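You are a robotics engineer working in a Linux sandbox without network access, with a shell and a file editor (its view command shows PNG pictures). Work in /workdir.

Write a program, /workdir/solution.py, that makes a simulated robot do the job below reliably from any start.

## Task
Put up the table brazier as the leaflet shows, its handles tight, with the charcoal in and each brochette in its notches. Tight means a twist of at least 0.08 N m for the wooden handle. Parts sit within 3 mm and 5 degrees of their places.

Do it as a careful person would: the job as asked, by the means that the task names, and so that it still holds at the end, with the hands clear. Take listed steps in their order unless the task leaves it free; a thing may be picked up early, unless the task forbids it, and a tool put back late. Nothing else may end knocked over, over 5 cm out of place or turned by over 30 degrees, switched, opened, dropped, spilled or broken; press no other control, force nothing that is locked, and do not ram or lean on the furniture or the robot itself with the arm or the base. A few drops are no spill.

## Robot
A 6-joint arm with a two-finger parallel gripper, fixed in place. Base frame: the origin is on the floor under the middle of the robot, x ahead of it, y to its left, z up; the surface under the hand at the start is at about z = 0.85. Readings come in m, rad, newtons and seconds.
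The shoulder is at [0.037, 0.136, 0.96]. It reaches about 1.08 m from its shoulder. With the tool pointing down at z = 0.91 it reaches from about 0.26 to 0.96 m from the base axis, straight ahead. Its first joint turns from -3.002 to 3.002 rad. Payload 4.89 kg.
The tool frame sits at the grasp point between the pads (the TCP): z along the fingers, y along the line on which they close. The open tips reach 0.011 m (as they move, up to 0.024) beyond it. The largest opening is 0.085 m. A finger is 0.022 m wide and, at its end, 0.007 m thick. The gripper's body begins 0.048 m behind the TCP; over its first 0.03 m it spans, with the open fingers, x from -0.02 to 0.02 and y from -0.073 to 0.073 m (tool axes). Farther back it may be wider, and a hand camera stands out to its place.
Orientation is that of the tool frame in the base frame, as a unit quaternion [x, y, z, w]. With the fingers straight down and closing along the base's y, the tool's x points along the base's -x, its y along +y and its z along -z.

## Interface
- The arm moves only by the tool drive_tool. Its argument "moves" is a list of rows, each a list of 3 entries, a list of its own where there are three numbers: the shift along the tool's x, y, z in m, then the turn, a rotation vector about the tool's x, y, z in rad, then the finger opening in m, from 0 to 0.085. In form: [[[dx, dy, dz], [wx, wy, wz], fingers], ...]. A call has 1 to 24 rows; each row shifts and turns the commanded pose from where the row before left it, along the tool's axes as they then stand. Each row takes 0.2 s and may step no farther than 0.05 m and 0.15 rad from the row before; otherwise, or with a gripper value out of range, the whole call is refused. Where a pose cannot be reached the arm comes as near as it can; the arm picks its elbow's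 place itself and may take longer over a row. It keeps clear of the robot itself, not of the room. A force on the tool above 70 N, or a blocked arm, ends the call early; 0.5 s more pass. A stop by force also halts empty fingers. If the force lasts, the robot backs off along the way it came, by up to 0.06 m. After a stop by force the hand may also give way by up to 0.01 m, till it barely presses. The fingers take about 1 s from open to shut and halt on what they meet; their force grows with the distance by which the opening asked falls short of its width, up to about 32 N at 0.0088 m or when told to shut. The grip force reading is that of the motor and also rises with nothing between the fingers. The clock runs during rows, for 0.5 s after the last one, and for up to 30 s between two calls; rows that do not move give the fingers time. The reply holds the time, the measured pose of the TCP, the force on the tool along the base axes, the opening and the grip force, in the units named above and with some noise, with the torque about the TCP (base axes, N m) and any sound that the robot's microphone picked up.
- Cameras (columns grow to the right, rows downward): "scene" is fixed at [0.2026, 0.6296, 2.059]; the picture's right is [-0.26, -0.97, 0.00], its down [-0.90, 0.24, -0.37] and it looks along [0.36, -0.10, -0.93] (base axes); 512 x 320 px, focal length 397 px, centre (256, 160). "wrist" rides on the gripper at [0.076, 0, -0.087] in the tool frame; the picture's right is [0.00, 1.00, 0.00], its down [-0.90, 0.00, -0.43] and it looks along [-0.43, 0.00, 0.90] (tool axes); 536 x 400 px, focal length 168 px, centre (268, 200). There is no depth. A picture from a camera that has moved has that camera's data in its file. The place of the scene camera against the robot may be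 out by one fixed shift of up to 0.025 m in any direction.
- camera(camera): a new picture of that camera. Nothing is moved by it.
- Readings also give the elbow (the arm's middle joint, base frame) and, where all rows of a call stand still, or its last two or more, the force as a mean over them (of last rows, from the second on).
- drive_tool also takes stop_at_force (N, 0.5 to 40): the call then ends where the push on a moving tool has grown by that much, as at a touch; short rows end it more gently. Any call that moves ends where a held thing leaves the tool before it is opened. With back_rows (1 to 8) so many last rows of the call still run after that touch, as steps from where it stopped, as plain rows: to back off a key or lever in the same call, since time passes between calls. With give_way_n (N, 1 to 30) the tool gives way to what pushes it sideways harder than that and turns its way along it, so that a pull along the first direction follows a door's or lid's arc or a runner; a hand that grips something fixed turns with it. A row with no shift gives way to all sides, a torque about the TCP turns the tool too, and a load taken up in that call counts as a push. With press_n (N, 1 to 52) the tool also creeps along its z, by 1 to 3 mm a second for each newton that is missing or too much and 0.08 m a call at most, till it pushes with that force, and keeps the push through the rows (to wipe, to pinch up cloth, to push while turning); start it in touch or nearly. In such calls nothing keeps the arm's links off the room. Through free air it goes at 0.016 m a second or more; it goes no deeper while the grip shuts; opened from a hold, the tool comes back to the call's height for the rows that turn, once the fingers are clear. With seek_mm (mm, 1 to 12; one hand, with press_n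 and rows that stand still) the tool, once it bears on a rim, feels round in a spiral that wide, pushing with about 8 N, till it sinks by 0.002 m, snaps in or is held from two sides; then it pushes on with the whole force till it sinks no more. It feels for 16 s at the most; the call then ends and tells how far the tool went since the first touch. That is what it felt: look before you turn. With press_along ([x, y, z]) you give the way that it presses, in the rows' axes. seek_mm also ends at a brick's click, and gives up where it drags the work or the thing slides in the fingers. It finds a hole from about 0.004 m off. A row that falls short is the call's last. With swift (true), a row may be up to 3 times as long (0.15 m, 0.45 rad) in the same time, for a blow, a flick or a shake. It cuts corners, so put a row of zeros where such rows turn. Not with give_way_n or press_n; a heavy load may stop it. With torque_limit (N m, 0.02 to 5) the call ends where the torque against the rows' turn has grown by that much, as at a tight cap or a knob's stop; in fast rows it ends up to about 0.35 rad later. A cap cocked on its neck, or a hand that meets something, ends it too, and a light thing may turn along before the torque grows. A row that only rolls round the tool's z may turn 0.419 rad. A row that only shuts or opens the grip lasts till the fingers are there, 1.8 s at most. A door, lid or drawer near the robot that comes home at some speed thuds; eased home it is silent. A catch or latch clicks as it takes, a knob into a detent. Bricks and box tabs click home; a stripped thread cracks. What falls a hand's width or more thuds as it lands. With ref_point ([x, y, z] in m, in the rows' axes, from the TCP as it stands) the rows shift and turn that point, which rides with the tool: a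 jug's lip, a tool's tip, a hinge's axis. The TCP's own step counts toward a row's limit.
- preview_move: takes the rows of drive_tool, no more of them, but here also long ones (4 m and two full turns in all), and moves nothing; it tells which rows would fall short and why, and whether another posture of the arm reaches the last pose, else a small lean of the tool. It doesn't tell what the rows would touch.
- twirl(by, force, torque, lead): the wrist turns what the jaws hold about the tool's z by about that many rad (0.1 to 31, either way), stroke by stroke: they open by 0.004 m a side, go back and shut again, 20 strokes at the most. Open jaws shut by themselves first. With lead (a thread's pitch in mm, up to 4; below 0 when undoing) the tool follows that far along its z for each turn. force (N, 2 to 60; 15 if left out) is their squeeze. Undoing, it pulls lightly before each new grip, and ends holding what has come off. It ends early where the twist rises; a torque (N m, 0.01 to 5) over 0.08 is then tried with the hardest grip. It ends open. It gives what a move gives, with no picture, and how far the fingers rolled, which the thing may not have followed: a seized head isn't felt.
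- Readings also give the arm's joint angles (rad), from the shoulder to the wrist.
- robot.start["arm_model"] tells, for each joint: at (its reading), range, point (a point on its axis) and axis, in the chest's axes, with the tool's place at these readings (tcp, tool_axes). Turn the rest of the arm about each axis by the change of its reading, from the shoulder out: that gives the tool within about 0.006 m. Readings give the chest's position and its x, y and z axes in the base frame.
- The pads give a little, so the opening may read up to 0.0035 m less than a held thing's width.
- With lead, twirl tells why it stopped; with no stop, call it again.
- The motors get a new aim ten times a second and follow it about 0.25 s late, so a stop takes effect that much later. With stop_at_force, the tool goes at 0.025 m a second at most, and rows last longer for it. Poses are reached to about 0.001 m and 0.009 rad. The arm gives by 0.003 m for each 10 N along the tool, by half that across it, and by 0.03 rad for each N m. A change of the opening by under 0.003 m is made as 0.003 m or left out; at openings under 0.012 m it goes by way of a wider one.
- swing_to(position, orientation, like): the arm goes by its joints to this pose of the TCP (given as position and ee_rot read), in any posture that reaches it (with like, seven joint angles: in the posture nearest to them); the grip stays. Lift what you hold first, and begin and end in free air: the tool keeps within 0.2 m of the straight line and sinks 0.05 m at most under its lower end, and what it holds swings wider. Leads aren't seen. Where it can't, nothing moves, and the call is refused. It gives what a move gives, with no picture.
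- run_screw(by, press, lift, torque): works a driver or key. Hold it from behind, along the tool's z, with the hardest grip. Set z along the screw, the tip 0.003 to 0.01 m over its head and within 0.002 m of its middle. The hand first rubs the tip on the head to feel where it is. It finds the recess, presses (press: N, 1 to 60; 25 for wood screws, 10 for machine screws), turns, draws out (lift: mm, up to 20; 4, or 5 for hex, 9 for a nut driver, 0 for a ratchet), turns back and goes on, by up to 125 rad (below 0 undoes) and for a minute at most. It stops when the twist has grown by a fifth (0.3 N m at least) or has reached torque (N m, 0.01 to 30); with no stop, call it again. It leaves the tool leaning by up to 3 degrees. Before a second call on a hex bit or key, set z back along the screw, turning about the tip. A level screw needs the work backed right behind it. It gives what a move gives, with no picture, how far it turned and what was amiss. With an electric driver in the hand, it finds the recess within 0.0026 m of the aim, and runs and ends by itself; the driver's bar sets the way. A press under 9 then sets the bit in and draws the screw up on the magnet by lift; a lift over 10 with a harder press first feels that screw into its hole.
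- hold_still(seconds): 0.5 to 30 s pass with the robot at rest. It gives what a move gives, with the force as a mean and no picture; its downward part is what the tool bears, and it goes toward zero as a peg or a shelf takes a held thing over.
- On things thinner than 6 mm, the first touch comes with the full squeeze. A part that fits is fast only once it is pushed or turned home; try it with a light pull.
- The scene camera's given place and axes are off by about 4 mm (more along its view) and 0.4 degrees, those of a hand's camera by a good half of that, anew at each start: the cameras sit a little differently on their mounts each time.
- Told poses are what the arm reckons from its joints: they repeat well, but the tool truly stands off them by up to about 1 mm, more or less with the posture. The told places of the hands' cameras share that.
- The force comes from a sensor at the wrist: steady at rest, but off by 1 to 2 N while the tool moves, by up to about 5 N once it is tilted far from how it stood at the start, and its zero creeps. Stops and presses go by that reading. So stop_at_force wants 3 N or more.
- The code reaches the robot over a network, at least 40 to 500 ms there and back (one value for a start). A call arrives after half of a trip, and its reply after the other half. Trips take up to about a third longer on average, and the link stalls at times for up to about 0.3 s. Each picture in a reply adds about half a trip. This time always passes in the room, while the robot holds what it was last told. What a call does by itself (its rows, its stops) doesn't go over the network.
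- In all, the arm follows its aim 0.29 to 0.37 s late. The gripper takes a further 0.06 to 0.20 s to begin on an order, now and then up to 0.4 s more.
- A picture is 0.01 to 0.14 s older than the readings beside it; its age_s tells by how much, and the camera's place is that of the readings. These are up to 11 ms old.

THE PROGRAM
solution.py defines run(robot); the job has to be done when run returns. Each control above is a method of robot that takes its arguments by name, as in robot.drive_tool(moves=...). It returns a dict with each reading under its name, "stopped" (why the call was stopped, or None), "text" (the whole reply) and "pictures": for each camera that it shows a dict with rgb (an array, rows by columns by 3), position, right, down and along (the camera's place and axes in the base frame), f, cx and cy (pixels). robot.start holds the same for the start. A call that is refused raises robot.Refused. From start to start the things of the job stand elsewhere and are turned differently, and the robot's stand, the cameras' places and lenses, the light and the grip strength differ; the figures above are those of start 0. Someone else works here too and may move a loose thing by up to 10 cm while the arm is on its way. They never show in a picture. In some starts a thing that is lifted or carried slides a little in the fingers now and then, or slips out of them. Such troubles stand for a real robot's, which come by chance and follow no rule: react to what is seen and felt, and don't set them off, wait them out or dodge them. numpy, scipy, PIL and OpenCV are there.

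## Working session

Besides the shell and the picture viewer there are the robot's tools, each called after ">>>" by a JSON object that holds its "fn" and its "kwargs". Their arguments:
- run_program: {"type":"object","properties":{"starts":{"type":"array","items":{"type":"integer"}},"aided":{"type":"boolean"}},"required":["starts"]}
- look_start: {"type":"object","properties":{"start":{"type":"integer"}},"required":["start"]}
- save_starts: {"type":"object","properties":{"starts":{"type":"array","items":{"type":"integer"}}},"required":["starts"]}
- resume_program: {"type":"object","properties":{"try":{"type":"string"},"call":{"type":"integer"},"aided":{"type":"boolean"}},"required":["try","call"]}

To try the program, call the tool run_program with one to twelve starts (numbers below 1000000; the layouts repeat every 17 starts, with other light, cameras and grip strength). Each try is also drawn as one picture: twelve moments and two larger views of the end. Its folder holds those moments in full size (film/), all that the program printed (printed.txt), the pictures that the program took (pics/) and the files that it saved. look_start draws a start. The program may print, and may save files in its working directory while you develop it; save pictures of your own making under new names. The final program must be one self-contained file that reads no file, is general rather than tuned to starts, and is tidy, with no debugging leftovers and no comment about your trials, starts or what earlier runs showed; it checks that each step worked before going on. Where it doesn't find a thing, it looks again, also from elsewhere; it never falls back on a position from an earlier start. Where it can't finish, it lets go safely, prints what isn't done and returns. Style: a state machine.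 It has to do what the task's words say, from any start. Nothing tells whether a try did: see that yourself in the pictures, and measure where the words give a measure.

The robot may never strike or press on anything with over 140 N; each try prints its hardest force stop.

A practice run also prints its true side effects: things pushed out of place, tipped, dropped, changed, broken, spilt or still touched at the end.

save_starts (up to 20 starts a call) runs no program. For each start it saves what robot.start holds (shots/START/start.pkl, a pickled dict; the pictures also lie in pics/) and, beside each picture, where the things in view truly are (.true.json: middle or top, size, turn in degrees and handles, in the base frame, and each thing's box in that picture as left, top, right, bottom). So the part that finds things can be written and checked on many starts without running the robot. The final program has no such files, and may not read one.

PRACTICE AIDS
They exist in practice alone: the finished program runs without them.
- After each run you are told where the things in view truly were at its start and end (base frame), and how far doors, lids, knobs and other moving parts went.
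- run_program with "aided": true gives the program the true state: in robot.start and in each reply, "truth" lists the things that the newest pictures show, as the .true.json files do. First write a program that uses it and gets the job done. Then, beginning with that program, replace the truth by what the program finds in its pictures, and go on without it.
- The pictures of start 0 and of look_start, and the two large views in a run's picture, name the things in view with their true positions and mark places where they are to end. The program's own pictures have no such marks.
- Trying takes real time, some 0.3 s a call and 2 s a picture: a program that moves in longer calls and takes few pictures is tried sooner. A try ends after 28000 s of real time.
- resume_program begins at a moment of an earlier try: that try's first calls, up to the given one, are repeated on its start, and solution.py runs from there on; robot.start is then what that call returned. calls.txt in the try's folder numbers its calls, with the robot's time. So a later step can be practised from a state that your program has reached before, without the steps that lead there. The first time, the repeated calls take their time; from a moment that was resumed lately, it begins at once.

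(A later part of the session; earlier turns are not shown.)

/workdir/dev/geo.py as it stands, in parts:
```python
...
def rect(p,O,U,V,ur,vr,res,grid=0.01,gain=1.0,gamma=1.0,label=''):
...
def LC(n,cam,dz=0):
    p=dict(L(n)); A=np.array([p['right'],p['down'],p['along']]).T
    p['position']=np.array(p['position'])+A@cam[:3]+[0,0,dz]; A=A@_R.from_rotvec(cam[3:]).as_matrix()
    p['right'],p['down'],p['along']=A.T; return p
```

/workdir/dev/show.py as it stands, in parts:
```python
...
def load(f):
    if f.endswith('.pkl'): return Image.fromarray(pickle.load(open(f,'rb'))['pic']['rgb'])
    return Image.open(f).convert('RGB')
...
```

View /workdir/v/o.png

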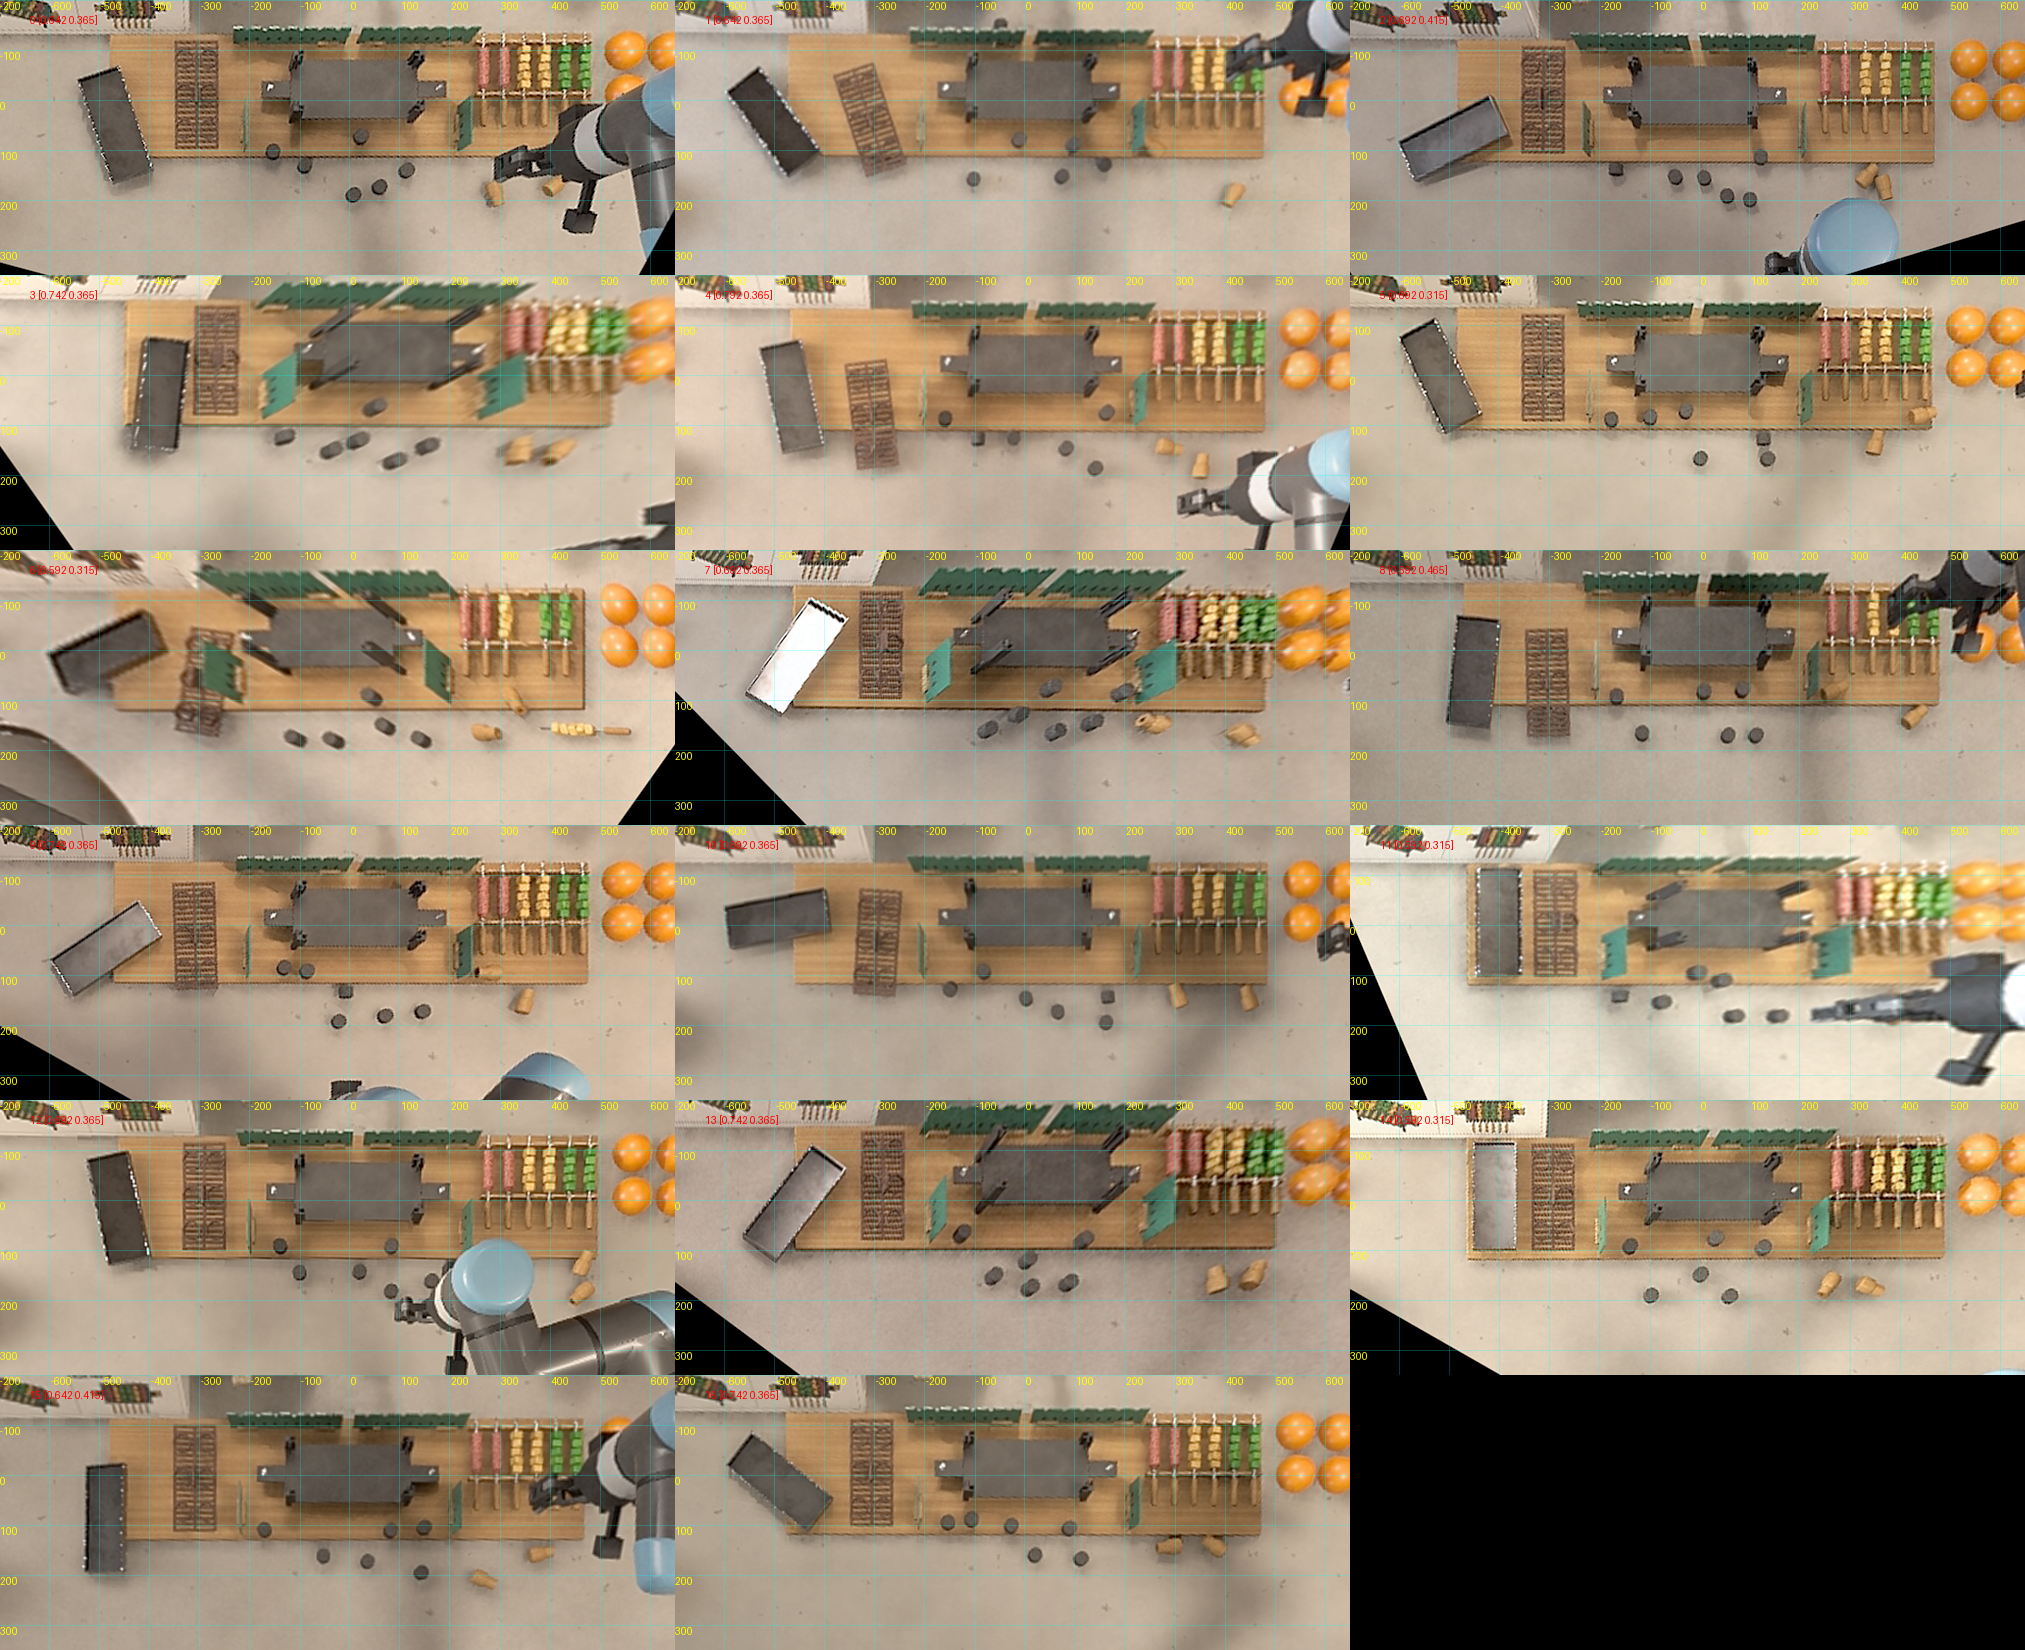

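```bash
cd /workdir; python3 - <<'E'
import pickle,numpy as np,json,glob
np.set_printoptions(precision=4,suppress=True,linewidth=150)
for s in (0,4):
    st=pickle.load(open(f'shots/{s}/start.pkl','rb')); m=st['arm_model']
    for k in m: print(k,np.array(m[k]).tolist() if k!='note' else m[k])
    print(st['position'],st['ee_rot'],st['joint angles'],st['chest position'],st.get("joints allow a turn about the tool's z of"))
print({k:v for k,v in st['pictures']['wrist'].items() if k!='rgb'})
for s in range(17):
    st=pickle.load(open(f'shots/{s}/start.pkl','rb'))
    tr=json.load(open(glob.glob(f'shots/{s}/pics/*scene.true.json')[0])); tr=tr if isinstance(tr,list) else tr['things']
    print(s,st['position'],st['joint angles'],[ (t['tilt']) for t in tr if 'briq' in t['name'] and t.get('tilt')])
print(tr[0])
E
cat > dev/t5.py <<'E'
import sys; sys.path.insert(0,'/workdir/dev')
from geo import *
d0,cam=pickle.load(open('/workdir/dev/g1.pkl','rb'))
F=np.array([0.592,0.3153,0.0008])
def P(n):
    p=LC(f'/workdir/runs/{n}',cam); p['position']=p['position']-F; return p
import glob
print([ (f.split('/')[-1][:-4],(P(f[14:-4])['position']*1000).round().tolist()) for f in sorted(glob.glob('/workdir/runs/004_start14/[GBHT]*.pkl'))])
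E
python3 dev/t5.py
```

```text
at [0.16633, -0.2707, 0.0, 1.6263, 1.35542, 1.57184, 0.16406]
range [[-2.96706, 2.96706], [-1.65806, 1.95477], [0.0, 0.0], [0.03491, 2.86234], [-1.15192, 4.76475], [-2.96706, 2.96706], [-3.05433, 3.05433]]
point [[0.06, 0.0, 0.0], [0.0372, 0.1361, 0.0], [0.0372, 0.1361, 0.0], [-0.0533, -0.0119, 0.4095], [0.3244, 0.0515, 0.4933], [0.3034, 0.1767, 0.4933], [0.402, 0.1932, 0.3933]]
axis [[0.0, 0.0, 1.0], [-0.1655, 0.9862, 0.0], [0.0, 0.0, 0.0], [-0.1655, 0.9862, 0.0], [0.1655, -0.9862, 0.0], [-0.9862, -0.1655, 0.0001], [0.0001, -0.001, -1.0]]
slides [False, False, False, False, False, False, False]
tcp [0.402, 0.193, 0.2512]
tool_axes [[-1.0, -0.0022, -0.0001], [-0.0022, 1.0, -0.001], [0.0001, -0.001, -1.0]]
[0.4021, 0.193, 1.2112] [-0.001, 1.0, -0.001, 0.0] [0.166, -0.271, 0.0, 1.627, 1.356, 1.573, 0.164] [0.0001, -0.0, 0.9598] None
at [0.04328, -0.18658, 0.0, 1.62281, 1.43641, 1.57045, 0.04328]
range [[-2.96706, 2.96706], [-1.65806, 1.95477], [0.0, 0.0], [0.03491, 2.86234], [-1.15192, 4.76475], [-2.96706, 2.96706], [-3.05433, 3.05433]]
point [[0.06, 0.0, 0.0], [0.054, 0.1379, 0.0], [0.054, 0.1379, 0.0], [-0.019, 0.0036, 0.4176], [0.3691, 0.0204, 0.4702], [0.3636, 0.1473, 0.4702], [0.4635, 0.1517, 0.3702]]
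axis [[0.0, 0.0, 1.0], [-0.0433, 0.9991, 0.0], [0.0, 0.0, 0.0], [-0.0433, 0.9991, 0.0], [0.0433, -0.9991, 0.0], [-0.9991, -0.0433, -0.0001], [0.0, 0.0004, -1.0]]
slides [False, False, False, False, False, False, False]
tcp [0.4635, 0.1517, 0.2282]
tool_axes [[-1.0, 0.0, 0.0], [0.0, 1.0, 0.0004], [0.0, 0.0004, -1.0]]
[0.4635, 0.1517, 1.1882] [0.0, 1.0, 0.0, 0.0] [0.044, -0.187, 0.0, 1.623, 1.436, 1.571, 0.044] [-0.0001, -0.0, 0.9601] None
{'position': array([0.3874, 0.1516, 1.2763]), 'right': array([-0.0008,  1.    , -0.0011]), 'down': array([0.9023, 0.0012, 0.4311]), 'along': array([ 0.4311, -0.0006, -0.9023]), 'f': 168.0, 'cx': 268.0, 'cy': 200.0, 'age_s': 0.088}
0 [0.4021, 0.193, 1.2112] [0.166, -0.271, 0.0, 1.627, 1.356, 1.573, 0.164] []
1 [0.5525, 0.092, 1.2122] [-0.086, -0.009, 0.0, 1.401, 1.395, 1.573, -0.087] [34, 32]
2 [0.3251, 0.2115, 1.2321] [0.267, -0.389, 0.0, 1.646, 1.257, 1.571, 0.267] [90]
3 [0.2666, 0.4221, 1.1377] [0.827, -0.098, 0.0, 1.677, 1.58, 1.571, 0.827] [90]
4 [0.4635, 0.1517, 1.1882] [0.044, -0.187, 0.0, 1.623, 1.436, 1.571, 0.044] [90, 32]
5 [0.5433, -0.14, 1.2151] [-0.553, -0.003, 0.0, 1.389, 1.389, 1.569, -0.553] [90]
6 [0.287, 0.441, 1.2298] [0.82, -0.012, 0.0, 1.361, 1.351, 1.569, 0.82] [90]
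7 [0.4363, 0.186, 1.1663] [0.134, -0.22, 0.0, 1.705, 1.485, 1.571, 0.134] [31]
8 [0.4766, 0.1867, 1.176] [0.124, -0.127, 0.0, 1.604, 1.477, 1.571, 0.122] []
9 [0.3529, 0.4753, 1.1482] [0.777, 0.119, 0.0, 1.431, 1.55, 1.571, 0.777] [90]
10 [0.5413, -0.1465, 1.127] [-0.565, -0.017, 0.0, 1.628, 1.613, 1.571, -0.565] [36, 90]
11 [0.3748, 0.3775, 1.1411] [0.6, -0.045, 0.0, 1.62, 1.574, 1.571, 0.6] [90]
12 [0.4119, 0.2556, 1.1649] [0.314, -0.183, 0.0, 1.681, 1.499, 1.571, 0.314] []
13 [0.5377, -0.1601, 1.1956] [-0.593, -0.009, 0.0, 1.447, 1.442, 1.571, -0.593] []
14 [0.5135, -0.1574, 1.1565] [-0.618, -0.073, 0.0, 1.606, 1.534, 1.571, -0.618] []
15 [0.4818, 0.1284, 1.2266] [-0.016, -0.147, 0.0, 1.492, 1.346, 1.569, -0.016] []
16 [0.5271, -0.1914, 1.1633] [-0.656, -0.012, 0.0, 1.532, 1.522, 1.571, -0.656] []
{'name': 'brazier frame', 'centre': [0.742, 0.365, 0.898], 'size': [0.352, 0.112, 0.072], 'yaw': -90.0, 'tilt': 0, 'foot_top_z': [0.862, 0.934], 'box': [227, 120, 334, 170]}
[('B0', [-35.0, -331.0, 1019.0]), ('B1', [24.0, -332.0, 1018.0]), ('B2', [-89.0, -331.0, 989.0]), ('B3', [32.0, -405.0, 1049.0]), ('G0', [-25.0, 300.0, 1019.0]), ('G1', [-75.0, 299.0, 1018.0]), ('G2', [-59.0, 382.0, 1003.0]), ('G3', [2.0, 254.0, 1008.0]), ('G4', [1.0, 181.0, 1009.0]), ('G5', [-59.0, 91.0, 1020.0]), ('H0', [-155.0, -331.0, 1049.0]), ('T0', [-163.0, -1.0, 979.0]), ('T1', [-115.0, 119.0, 988.0]), ('T2', [-114.0, -120.0, 989.0])]
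```

```bash
cd /workdir; cat >> dev/t5.py <<'E'
a=rect(P('004_start14/B0'),(0,0,0.877),(0,-1,0),(-1,0,0),(0.22,0.48),(-0.125,0.085),0.00033,grid=0.01,gamma=0.7,label='z877')
b=rect(P('004_start14/B2'),(-0.008,0,0),(0,-1,0),(0,0,-1),(0.22,0.48),(-0.895,-0.85),0.00033,grid=0.01,gamma=0.7,label='x-8')
c=rect(P('004_start14/T2'),(0,-0.2,0),(1,0,0),(0,0,-1),(-0.13,-0.0),(-0.925,-0.85),0.00033,grid=0.01,gamma=0.6,label='y-200')
d=rect(P('004_start14/T2'),(0,0,0.874),(0,-1,0),(-1,0,0),(0.18,0.24),(0.01,0.125),0.00033,grid=0.01,gamma=0.6,label='z874')
e=rect(P('004_start14/G4'),(0.093,0,0),(0,-1,0),(0,0,-1),(-0.24,0.0),(-0.925,-0.85),0.00033,grid=0.01,gamma=0.6,label='x93')
f=rect(P('004_start14/B1'),(0,0,0.877),(0,-1,0),(-1,0,0),(0.22,0.48),(-0.125,0.0),0.00033,grid=0.01,gamma=0.7,label='z877')
M=Image.new('RGB',(1800,900)); M.paste(a,(0,0)); M.paste(b,(0,660)); M.paste(c,(800,0)); M.paste(d,(1600,0)); M.paste(e,(800,240)); M.paste(f,(800,490)); M.save('/workdir/v/o.png')
E
python3 dev/t5.py >/dev/null
```

```text
(no output)
```

View /workdir/v/o.png

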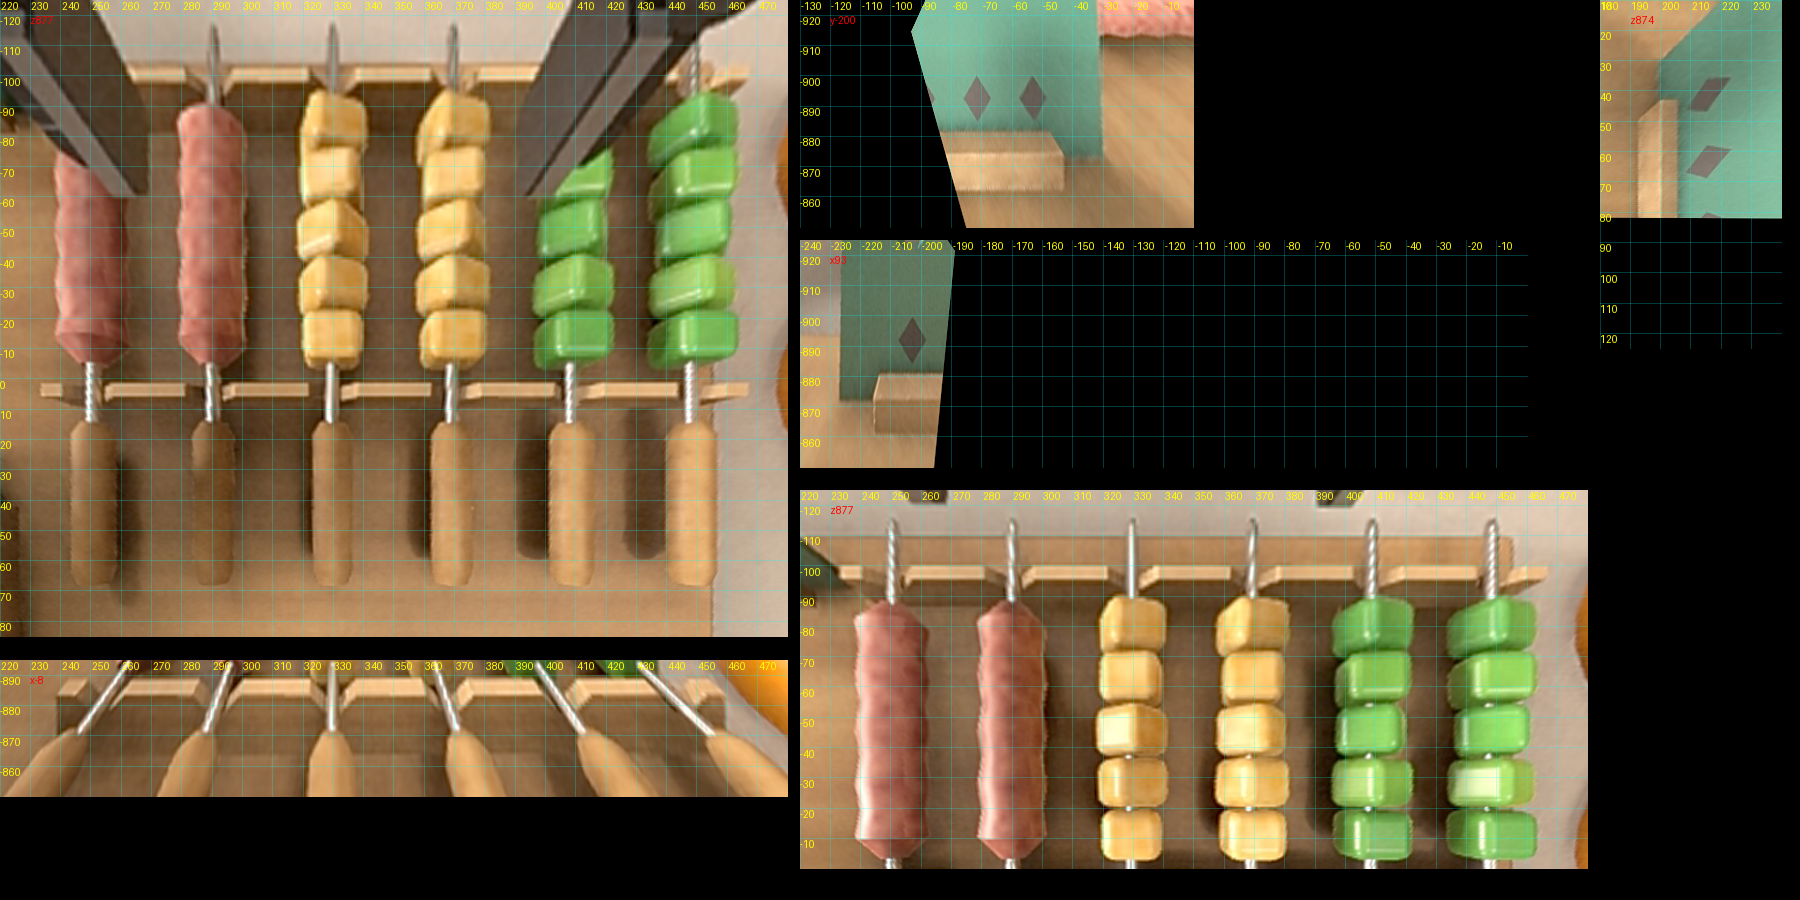

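```bash
cd /workdir
cat > src/00_head.py <<'E'
"""Puts up the table brazier: pan, grate, charcoal, end plates, sides, handles, brochettes.

Every part has a small solid model. Its edges are fitted to pictures of the hand camera:
on the table before it is taken, in the fingers before it is set down, and in its place
afterwards. Grasps and paths are chosen against a height map of all that has been seen.
Lengths are in metres, but the solids of the models are written in millimetres.
"""
import collections
import functools
import itertools
import math

import cv2
import numpy as np
from scipy.spatial import ConvexHull
from scipy.spatial.transform import Rotation

MM = 0.001
DEG = math.pi / 180
EX, EY, EZ = np.eye(3)
HOME = np.eye(4)


# ---------------------------------------------------------------- poses (4 x 4 matrices)

def norm(vectors):
    return np.linalg.norm(vectors, axis=-1)


def unit(vectors):
    vectors = np.asarray(vectors, float)
    return vectors / np.maximum(norm(vectors), 1e-12)[..., None]


def pose(position=(0, 0, 0), axes=None):
    matrix = np.eye(4)
    matrix[:3, 3] = position
    if axes is not None:
        matrix[:3, :3] = axes
    return matrix


def shift(x=0.0, y=0.0, z=0.0):
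    return pose((x, y, z))


def nudge(twist):
    """The pose made of a shift and a rotation vector."""
    return pose(twist[:3], cv2.Rodrigues(np.array(twist[3:], float))[0])


def turn(axis, angle):
    return nudge((0, 0, 0, *(unit(axis) * angle)))


def inverse(matrix):
    return pose(-matrix[:3, :3].T @ matrix[:3, 3], matrix[:3, :3].T)


def carry(matrix, points):
    return np.asarray(points) @ matrix[:3, :3].T + matrix[:3, 3]


def between(first, second):
    """Shift and rotation vector that lead from one pose to another, in the first one's axes."""
    step = inverse(first) @ second
    return np.r_[step[:3, 3], Rotation.from_matrix(step[:3, :3]).as_rotvec()]


def blend(first, second, share):
    return first @ nudge(share * between(first, second))


def raised(matrix, height):
    return shift(z=height) @ matrix


def heading(vector):
    return math.atan2(vector[1], vector[0])


def angle_between(first, second):
    return math.acos(np.clip(unit(first) @ unit(second), -1, 1))


def spins(count):
    """Evenly spread turns about z."""
    return [turn(EZ, 2 * math.pi * k / count) for k in range(count)]


DOWNWARD = turn(EY, math.pi)
E
cat > src/10_shape.py <<'E'


# ---------------------------------------------------------------- solid models

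def box(xs, ys, zs):
    """Corner points of a box given by its ranges in millimetres."""
    return np.array(list(itertools.product(xs, ys, zs)), float) * MM


def lathe(profile, centre=(0, 0), sides=24):
    """Points of a convex body of revolution about z; profile holds (radius, z) in millimetres."""
    angles = np.arange(sides) * 2 * math.pi / sides
    return np.array([(centre[0] + r * math.cos(a), centre[1] + r * math.sin(a), z)
                     for r, z in profile for a in angles]) * MM


def hull(*solids):
    return np.vstack(solids)


def mirrored(solids, xs=(1, -1), ys=(1, -1)):
    return [points * (sx, sy, 1) for sx in xs for sy in ys for points in solids]


class Shape:
    """A rigid thing made of convex solids; marks are closed lines on it, each with its normal."""

    def __init__(self, solids, marks=()):
        self.solids = list(solids)
        self.marks = list(marks)
        self.hulls = [ConvexHull(points) for points in self.solids]
        self.planes = [np.unique(solid.equations.round(7), axis=0) for solid in self.hulls]
        self.bounds = [(points.mean(0), norm(points - points.mean(0)).max()) for points in self.solids]
        self.corners = np.vstack(self.solids)
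        self.middle = (self.corners.min(0) + self.corners.max(0)) / 2
        self.radius = norm(self.corners - self.middle).max()

    @functools.cached_property
    def edges(self):
        """Points along all edges: place, direction, the normals of both faces, and if it is sharp."""
        lines = []
        for points, solid in zip(self.solids, self.hulls):
            for face, neighbours in enumerate(solid.neighbors):
                for k, other in enumerate(neighbours):
                    one, two = solid.equations[face, :3], solid.equations[other, :3]
                    if other > face and one @ two < 0.9999:
                        lines.append((*points[np.delete(solid.simplices[face], k)], one, two, one @ two < 0.8))
        for line, normal in self.marks:
            lines += [(a, b, normal, normal, True) for a, b in zip(line, np.roll(line, -1, axis=0))]
        rows = []
        for a, b, one, two, sharp in lines:
            count = round(norm(b - a) / (2 * MM) + 0.2)
            rows += [(*(a + (i + 0.5) / count * (b - a)), *unit(b - a), *one, *two, sharp) for i in range(count)]
        rows = np.array(rows)
        points, one, two = rows[:, :3], rows[:, 6:9], rows[:, 9:12]
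        sunk = points - 0.05 * MM * unit(one + two)
        rows = rows[(self.depth(sunk + 0.15 * MM * one) < 0) & (self.depth(sunk + 0.15 * MM * two) < 0)]
        return rows[:, :3], rows[:, 3:6], rows[:, 6:9], rows[:, 9:12], rows[:, 12] > 0

    @functools.cached_property
    def skin(self):
        """Points spread over the surface, the closer the smaller a solid is."""
        found = []
        for points, solid, (_, radius) in zip(self.solids, self.hulls, self.bounds):
            spacing = np.clip(radius / 4, 4 * MM, 9 * MM)
            spread = [points]
            for a, b, c in points[solid.simplices]:
                n = math.ceil(max(norm(b - a), norm(c - a), norm(c - b)) / spacing * 1.5)
                spread.append([a + (b - a) * i / n + (c - a) * j / n for i in range(n + 1) for j in range(n + 1 - i)])
            spread = np.vstack(spread)
            first = np.unique(np.floor(spread / spacing), axis=0, return_index=True)[1]
            found.append(spread[np.union1d(first, np.arange(len(points)))])
        found = np.vstack(found)
        return found[self.depth(found) < 0.5 * MM]

    def depth(self, points):
        """How deep the points lie in the thing; below zero, about how far they are from it."""
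        return np.max([-(points @ p[:, :3].T + p[:, 3]).max(1) for p in self.planes], axis=0)

    def hides(self, eye, points, margin=-0.05 * MM):
        """Which of the points the thing, grown by the margin, hides from the eye."""
        rays = points - eye
        ways = unit(rays)
        hidden = np.zeros(len(points), bool)

        def passing(middle, radius):
            offset = middle - eye
            return offset @ offset - (ways @ offset) ** 2 < (radius + 2 * max(margin, 0)) ** 2

        if not passing(self.middle, self.radius).any():
            return hidden
        for planes, bound in zip(self.planes, self.bounds):
            near = np.flatnonzero(passing(*bound) & ~hidden)
            if len(near):
                slope = rays[near] @ planes[:, :3].T
                slope[np.abs(slope) < 1e-12] = 1e-12
                at = (margin - planes[:, :3] @ eye - planes[:, 3]) / slope
                enter, leave = np.where(slope < 0, at, 0).max(1), np.where(slope > 0, at, 1).min(1)
                hidden[near] = np.maximum(enter, 0) < np.minimum(leave, 1)
        return hidden

    def shown(self, eye):
        """The edge points that show from the eye, their directions, and which of them are outline."""
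        points, ways, one, two, sharp = self.edges
        first, second = (one * (eye - points)).sum(1) > 0, (two * (eye - points)).sum(1) > 0
        outline = first != second
        index = np.flatnonzero(outline | (first & second & sharp))
        index = index[~self.hides(eye, points[index])]
        return points[index], ways[index], outline[index]
E
cat > src/20_models.py <<'E'


# ---------------------------------------------------------------- the hand

WIDE_OPEN = 0.085
PAD_HALF_WIDTH = 11 * MM
CAMERA_MOUNT = pose((0.076, 0, -0.088), [(0, -0.9022, -0.4313), (1, 0, 0), (0, -0.4313, 0.9022)])


def fingertip(opening):
    """How far the tips reach beyond the TCP; the fingers swing on links as they open."""
    link = 57.15 * MM
    return 24.3 * MM - link + math.sqrt(link ** 2 - (opening / 2 - 5.5 * MM) ** 2)


@functools.cache
def hand_shape(millimetres, whole):
    y, tip = millimetres / 2, fingertip(millimetres * MM) / MM
    finger = [box((-11, 11), (y, y + 7.5), (tip - 37.5, tip)),
              hull(box((-11, 11), (y + 2, y + 9), (tip - 17,)), box((-14, 14), (y + 1, y + 18), (tip - 36, tip - 48))),
              hull(box((-20, 20), (y + 1, y + 20), (tip - 39,)), box((-20, 20), (8, 72), (-60, -80)))]
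    solids = mirrored(finger, xs=(1,)) + [box((-22, 22), (-40, 40), (-85, -48))]
    if whole:
        solids += [lathe([(42, -82), (42, -200)], sides=12), box((-62, -30), (-22, 22), (-122, -84)),
                   box((62, 102), (-15, 15), (-122, -80))]
    return Shape(solids)


def hand(opening, whole=True):
    """The gripper at this opening: whole, or only as much of it as its own camera sees."""
    return hand_shape(round(float(np.clip(opening, 0, WIDE_OPEN)) / MM), whole)


# ---------------------------------------------------------------- the board and what stands round it

TABLE_HEIGHT = 0.85
BOARD_THICKNESS = 12 * MM
BOARD = Shape([box((-120, 109), (-469, 469), (-12, 0))])
FITTINGS = Shape([box((x - 2, x + 2), (-460, -238), (0, 23)) for x in (-5, 96)]
                 + mirrored([box((-92, -44), (200, 216), (0, 11)), box((93, 108), (167, 215), (0, 11)),
                             box((93, 108), (25, 73), (0, 11))], xs=(1,)))
LEAFLET = hull(box((122, 450), (314, 756), (-12,)), box((269, 450), (314, 756), (256,)))
MILL = [lathe([(150, -12), (150, 230)], (330, 200)), box((142, 200), (175, 220), (-12, 112))]
CLUTTER = Shape([LEAFLET, *MILL, box((200, 450), (-900, 20), (-12, 450)), box((250, 450), (0, 320), (-12, 380)),
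                 box((-60, 200), (-900, -488), (-12, 70)), box((-120, 200), (-900, -650), (-12, 260)),
                 box((-450, 200), (730, 900), (-12, 100))])


# ---------------------------------------------------------------- the brazier's parts

FRAME_HEIGHT = 30 * MM
POST = [box((46.2, 55.8), (111.1, 120.4), (0, 42)), box((44.7, 55.8), (109.3, 120.4), (-30, -3)),
        box((54.5, 55.8), (101.1, 111.1), (0, 42)), box((44.5, 46.3), (101.1, 111.1), (0, 42)),
        box((36, 46.2), (119.5, 120.4), (0, 42)), box((36, 46.2), (109.5, 111.6), (0, 42))]
STUD = [box((-16, 16), (120.4, 175.5), (-3, 0)), lathe([(3.2, 0), (3.2, 14)], (0, 160), 12)]
FRAME = Shape([box((-55.8, 55.8), (-120.4, 120.4), (-3, 0))] + mirrored(POST) + mirrored(STUD, xs=(1,)))

PAN = Shape([box((-105, 105), (-42.5, 42.5), (0, 3))]
            + mirrored([box((-105, 105), (39.5, 42.5), (3, 16))], xs=(1,))
            + mirrored([box((102, 105), (-39.5, 39.5), (3, 16))], ys=(1,)))

RINGS = [(x, y) for y in (-23.5, 23.5) for x in (-68, 0, 68)]
GRATE = Shape([box((-105, 105), (-42.5, 42.5), (0, 4)), box((-20, 20), (-2, 2), (4, 22))],
              [(lathe([(r, 8.5)], centre, 32), EZ) for centre in RINGS for r in (15.5, 18.5)])

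BRIQUETTE = Shape([lathe([(14, -10.5), (14, 7.5), (12.7, 10.5)])])

HANDLE = Shape([lathe([(11, -26), (11, -10)]), lathe([(11, -10), (15, -2), (15, 17.3), (12.5, 20)])],
               [(lathe([(4.5, -26)], sides=12), -EZ)])

BROCHETTE = Shape([lathe([(10.5, -36), (10.5, 38), (7, 43), (7, -41)], sides=12),
                   lathe([(5.3, -113), (6.7, -106), (6.7, -64), (5, -59.5)], sides=16),
                   lathe([(1.8, -59.5), (1.8, -41)], sides=8), lathe([(1.8, 43), (1.8, 63), (0.6, 69)], sides=8)])

NOTCHES = (-85, -51, -17, 17, 51, 85)


def diamonds(count, pitch):
    corners = np.array([(-5, 1.5, 22), (0, 1.5, 30), (5, 1.5, 22), (0, 1.5, 14)])
    return [((corners * (1, side, 1) + ((k - (count - 1) / 2) * pitch, 0, 0)) * MM, side * EY)
            for k in range(count) for side in (1, -1)]


def teeth():
    def flanks(half_gap):
        return zip([-109.5] + [x + half_gap for x in NOTCHES], [x - half_gap for x in NOTCHES] + [109.5])

    return [hull(box(foot, (-1.5, 1.5), (53.5,)), box(top, (-1.5, 1.5), (60,)))
            for foot, top in zip(flanks(2.7), flanks(8))]


END_PLATE = Shape([box((-44.5, 44.5), (-1.5, 1.5), (0, 60))], diamonds(3, 20))
SIDE = Shape([box((-109.5, 109.5), (-1.5, 1.5), (0, 53.5))] + teeth(), diamonds(9, 21))


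class Thing:
    """A shape at a pose in the base frame."""

    def __init__(self, shape, at):
        self.shape = shape
        self.pose = at

    @property
    def middle(self):
        return carry(self.pose, self.shape.middle)

    def hides(self, eye, points, margin):
        back = inverse(self.pose)
        return self.shape.hides(carry(back, eye), carry(back, points), margin)
E
cat > src/30_vision.py <<'E'


# ---------------------------------------------------------------- pictures and edge fits

class View:
    """A picture with its camera's pose, and the hand as it stood in it."""

    def __init__(self, picture, correction=HOME, gripper=None):
        axes = Rotation.from_matrix(np.array([picture[k] for k in ("right", "down", "along")]).T).as_matrix()
        self.told = pose(picture["position"], axes)
        self.camera = self.told @ correction
        self.gripper = gripper
        self.focal = picture["f"]
        self.centre = np.array([picture["cx"], picture["cy"]]) - 0.5
        self.image = cv2.GaussianBlur(np.asarray(picture["rgb"], np.float32), (0, 0), 0.6)
        self.size = np.array(self.image.shape[1::-1])
        self.grain = np.percentile(norm(self.image[:, 1:] - self.image[:, :-1]), 40)

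    @property
    def eye(self):
        return self.camera[:3, 3]

    def pixels(self, points):
        """Where points of the base frame show, and which of them lie in the picture."""
        local = carry(inverse(self.camera), points)
        spots = local[..., :2] / np.maximum(local[..., 2:], 1e-6) * self.focal + self.centre
        return spots, ((spots > 3) & (spots < self.size - 4)).all(-1)

    def sample(self, image, spots, method=cv2.INTER_LINEAR):
        return cv2.remap(image, spots.astype(np.float32), None, method, borderMode=cv2.BORDER_REPLICATE)

    def sees(self, points, others=()):
        """Which points lie in the picture, hidden neither by the hand nor by the other things."""
        free = self.pixels(points)[1]
        blockers = [(thing, 0.3 * MM) for thing in others] + [(self.gripper, 0.8 * MM)] * bool(self.gripper)
        for thing, margin in blockers:
            if free.any():
                free[free] = ~thing.hides(self.eye, points[free], margin)
        return free

    def strength(self, contrast):
        """A contrast across an edge on a scale from 0 (grain) to 1 (plain edge)."""
        return np.clip((contrast - self.grain) / (12 + 2 * self.grain), 0, 1)

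    def nearest_edges(self, spots, normals, reach):
        """How far along each normal the likeliest edge lies, in pixels, and how strong it is."""
        steps = np.arange(-reach - 1, reach + 1.01, 0.5)
        lines = spots[:, None] + steps[:, None] * normals[:, None]
        aside = normals[:, None, ::-1] * (-1, 1)
        profile = sum(self.sample(self.image, lines + k * aside, cv2.INTER_CUBIC) for k in (-1, 0, 1)) / 3
        slope = norm(profile[:, 2:] - profile[:, :-2])
        before, here, after = slope[:, :-2], slope[:, 1:-1], slope[:, 2:]
        merit = np.sqrt(here) * (here >= before) * (here >= after) * np.exp(-(steps[2:-2] / reach) ** 2)
        best = np.arange(len(spots)), merit.argmax(1)
        bend = np.minimum(before[best] - 2 * here[best] + after[best], -1e-6)
        offsets = steps[2:-2][best[1]] + np.clip(0.25 * (before[best] - after[best]) / bend, -0.5, 0.5)
        return offsets, self.strength(here[best]) * (merit[best] > 0)


class Tracing:
    """The edges of a shape that show in one view, to be laid over the picture."""

    def __init__(self, shape, at, view, others):
        self.view = view
        points, ways, outline = shape.shown(carry(inverse(at), view.eye))
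        free = view.sees(carry(at, points), others)
        self.points, self.ways, self.outline = points[free], ways[free], outline[free]
        self.share = free.mean() if len(free) else 0.0

    def compare(self, at, reach):
        """Offsets to the picture's edges, their weights, and how the offsets change with the points."""
        view = self.view
        relative = inverse(view.camera) @ at
        local = carry(relative, self.points)
        depth = np.maximum(local[:, 2:], 0.01)
        ways = self.ways @ relative[:3, :3].T
        along = (ways[:, :2] - local[:, :2] * ways[:, 2:] / depth) * view.focal / depth
        normals = unit(along)[:, ::-1] * (-1, 1)
        offsets, strengths = view.nearest_edges(local[:, :2] / depth * view.focal + view.centre, normals, reach)
        lengths = np.minimum(norm(along) * 2 * MM, 2.5)
        pull = np.c_[normals, -(normals * local[:, :2]).sum(1) / depth[:, 0]] * view.focal / depth
        return offsets, strengths, lengths, pull, local, relative

    def support(self, at):
        """How much of the traced edges the picture bears out, and how long they are in pixels."""
        offsets, strengths, lengths = self.compare(at, 2)[:3]
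        weights = lengths * np.where(self.outline, 1, 0.3)
        return weights @ (strengths * np.exp(-(offsets / 1.1) ** 2)) / weights.sum(), weights.sum()


def tracings(shape, at, views, others):
    traced = [Tracing(shape, at, view, others) for view in views]
    return [tracing for tracing in traced if len(tracing.points) >= 8]


def support(shape, at, views, others=()):
    """The share of a shape's edges that the views bear out."""
    results = np.array([tracing.support(at) for tracing in tracings(shape, at, views, others)]).reshape(-1, 2)
    return results[:, 0] @ results[:, 1] / (results[:, 1].sum() + 10)


def spread(shifts, turns):
    """Standard deviations of a pose along its own axes, from millimetres and degrees."""
    return np.r_[np.broadcast_to(shifts, 3) * MM, np.broadcast_to(turns, 3) * DEG]


def fit(shape, start, views, others=(), doubt=spread(10, 15), reaches=(5, 3, 2, 1.5), prior=None, recalibrate=False):
    """The pose near the start that lays the shape's edges on those of the views.

    With recalibrate, the camera's place on its mount is fitted too and the views are corrected.
    """
    at, prior = start, start if prior is None else prior
    stiffness = np.r_[doubt, spread(2, 0.4) if recalibrate else spread(1e-3, 1e-4)] ** -2.0
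    for reach in reaches:
        traced = tracings(shape, at, views, others)
        for _ in range(3 if traced else 0):
            remount = between(HOME, inverse(views[0].told) @ views[0].camera) * recalibrate
            matrix, vector = np.diag(stiffness), -stiffness * np.r_[between(prior, at), remount]
            for tracing in traced:
                offsets, strengths, lengths, pull, local, relative = tracing.compare(at, reach)
                own = pull @ relative[:3, :3]
                rows = np.c_[own, np.cross(tracing.points, own), -pull, -np.cross(local, pull)]
                weights = strengths * lengths * np.where(tracing.outline, 1, 0.5) / (1 + (offsets / (0.35 * reach)) ** 2)
                matrix = matrix + rows.T @ (rows * weights[:, None])
                vector = vector + rows.T @ (weights * offsets)
            step = np.linalg.solve(matrix, vector)
            at = at @ nudge(step[:6])
            for view in views if recalibrate else ():
                view.camera = view.camera @ nudge(step[6:])
    return at
E
cat > dev/lib.py <<'E'
import glob,pickle,json,sys,time
for _f in sorted(glob.glob('/workdir/src/*.py')): exec(compile(open(_f).read(),_f,'exec'))
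from PIL import Image, ImageDraw
np.set_printoptions(precision=4,suppress=True,linewidth=170)
def overlay(view,things,others=(),crop=None,s=2,gamma=0.75,label='',hand_too=False):
    I=Image.fromarray((255*(np.clip(view.image,0,255)/255.)**gamma).astype('u1'))
    crop=crop or (0,0,*I.size); I=I.crop(crop); I=I.resize((int(I.size[0]*s),int(I.size[1]*s)),Image.BICUBIC); d=ImageDraw.Draw(I)
    def dots(P,col):
        for u,w in (view.pixels(P)[0]+.5-crop[:2])*s: d.rectangle([u-.4,w-.4,u+.4,w+.4],fill=col)
    for t in things:
        tr=Tracing(t.shape,t.pose,view,[o for o in others if o is not t]); dots(carry(t.pose,tr.points),'cyan')
    if hand_too:
        g=view.gripper; dots(carry(g.pose,g.shape.shown(carry(inverse(g.pose),view.eye))[0]),'yellow')
    d.text((3,3),label,fill='red'); return I
def cat(ims,cols,out='/workdir/v/o.png'):
    w=max(i.size[0] for i in ims);h=max(i.size[1] for i in ims)
    M=Image.new('RGB',(w*min(cols,len(ims)),h*((len(ims)+cols-1)//cols)))
    for k,i in enumerate(ims): M.paste(i,((k%cols)*w,(k//cols)*h))
    M.save(out)
def oldview(f,corr=HOME):
    d=pickle.load(open(f,'rb')); return View(d['pic'],corr,Thing(hand(d.get('width',0.085),False),pose(d['p'],d['R'])))
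def truth_of(s):
    tr=json.load(open(glob.glob(f'/workdir/shots/{s}/pics/*scene.true.json')[0])); return tr if isinstance(tr,list) else tr['things']
E
cat > dev/t6.py <<'E'
exec(open('/workdir/dev/lib.py').read())
d0,cam=pickle.load(open('/workdir/dev/g1.pkl','rb'))
ims=[overlay(oldview(f'/workdir/runs/005_start14/W{n}.pkl',nudge(cam)),[],crop=(88,190,448,400),s=2.4,gamma=0.5,hand_too=True) for n in ('85','40','20','00')]
cat(ims,2)
t=time.time(); vs=[oldview(f) for f in sorted(glob.glob('/workdir/runs/004_start14/[FP]*.pkl'))]
F=fit(FRAME,shift(0.594,0.313,0.892),vs,recalibrate=True); print(len(vs),time.time()-t,between(HOME,F),between(vs[0].told,vs[0].camera),cam,support(FRAME,F,vs),[v.grain for v in vs][:3])
for n,s in dict(PAN=PAN,GRATE=GRATE,SIDE=SIDE,H=HANDLE,B=BROCHETTE,hand=hand(0.02)).items():
    t=time.time(); print(n,len(s.edges[0]),len(s.skin),time.time()-t)
E
python3 dev/t6.py
```

```text
16 1.2949364185333252 [ 0.5921  0.3153  0.8942 -0.0018 -0.002  -0.0002] [-0.0013  0.0012 -0.0022 -0.0043 -0.0032 -0.0027] [-0.0011  0.0006 -0.0008 -0.0038 -0.004  -0.0027] 0.7811034219198151 [np.float32(1.4412863), np.float32(1.4033269), np.float32(1.4000244)]
PAN 912 414 0.1919243335723877
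GRATE 1448 334 0.08909940719604492
SIDE 986 620 0.11450409889221191
H 804 372 0.08452606201171875
B 1364 297 0.09797310829162598
hand 2283 1378 0.2102515697479248
```

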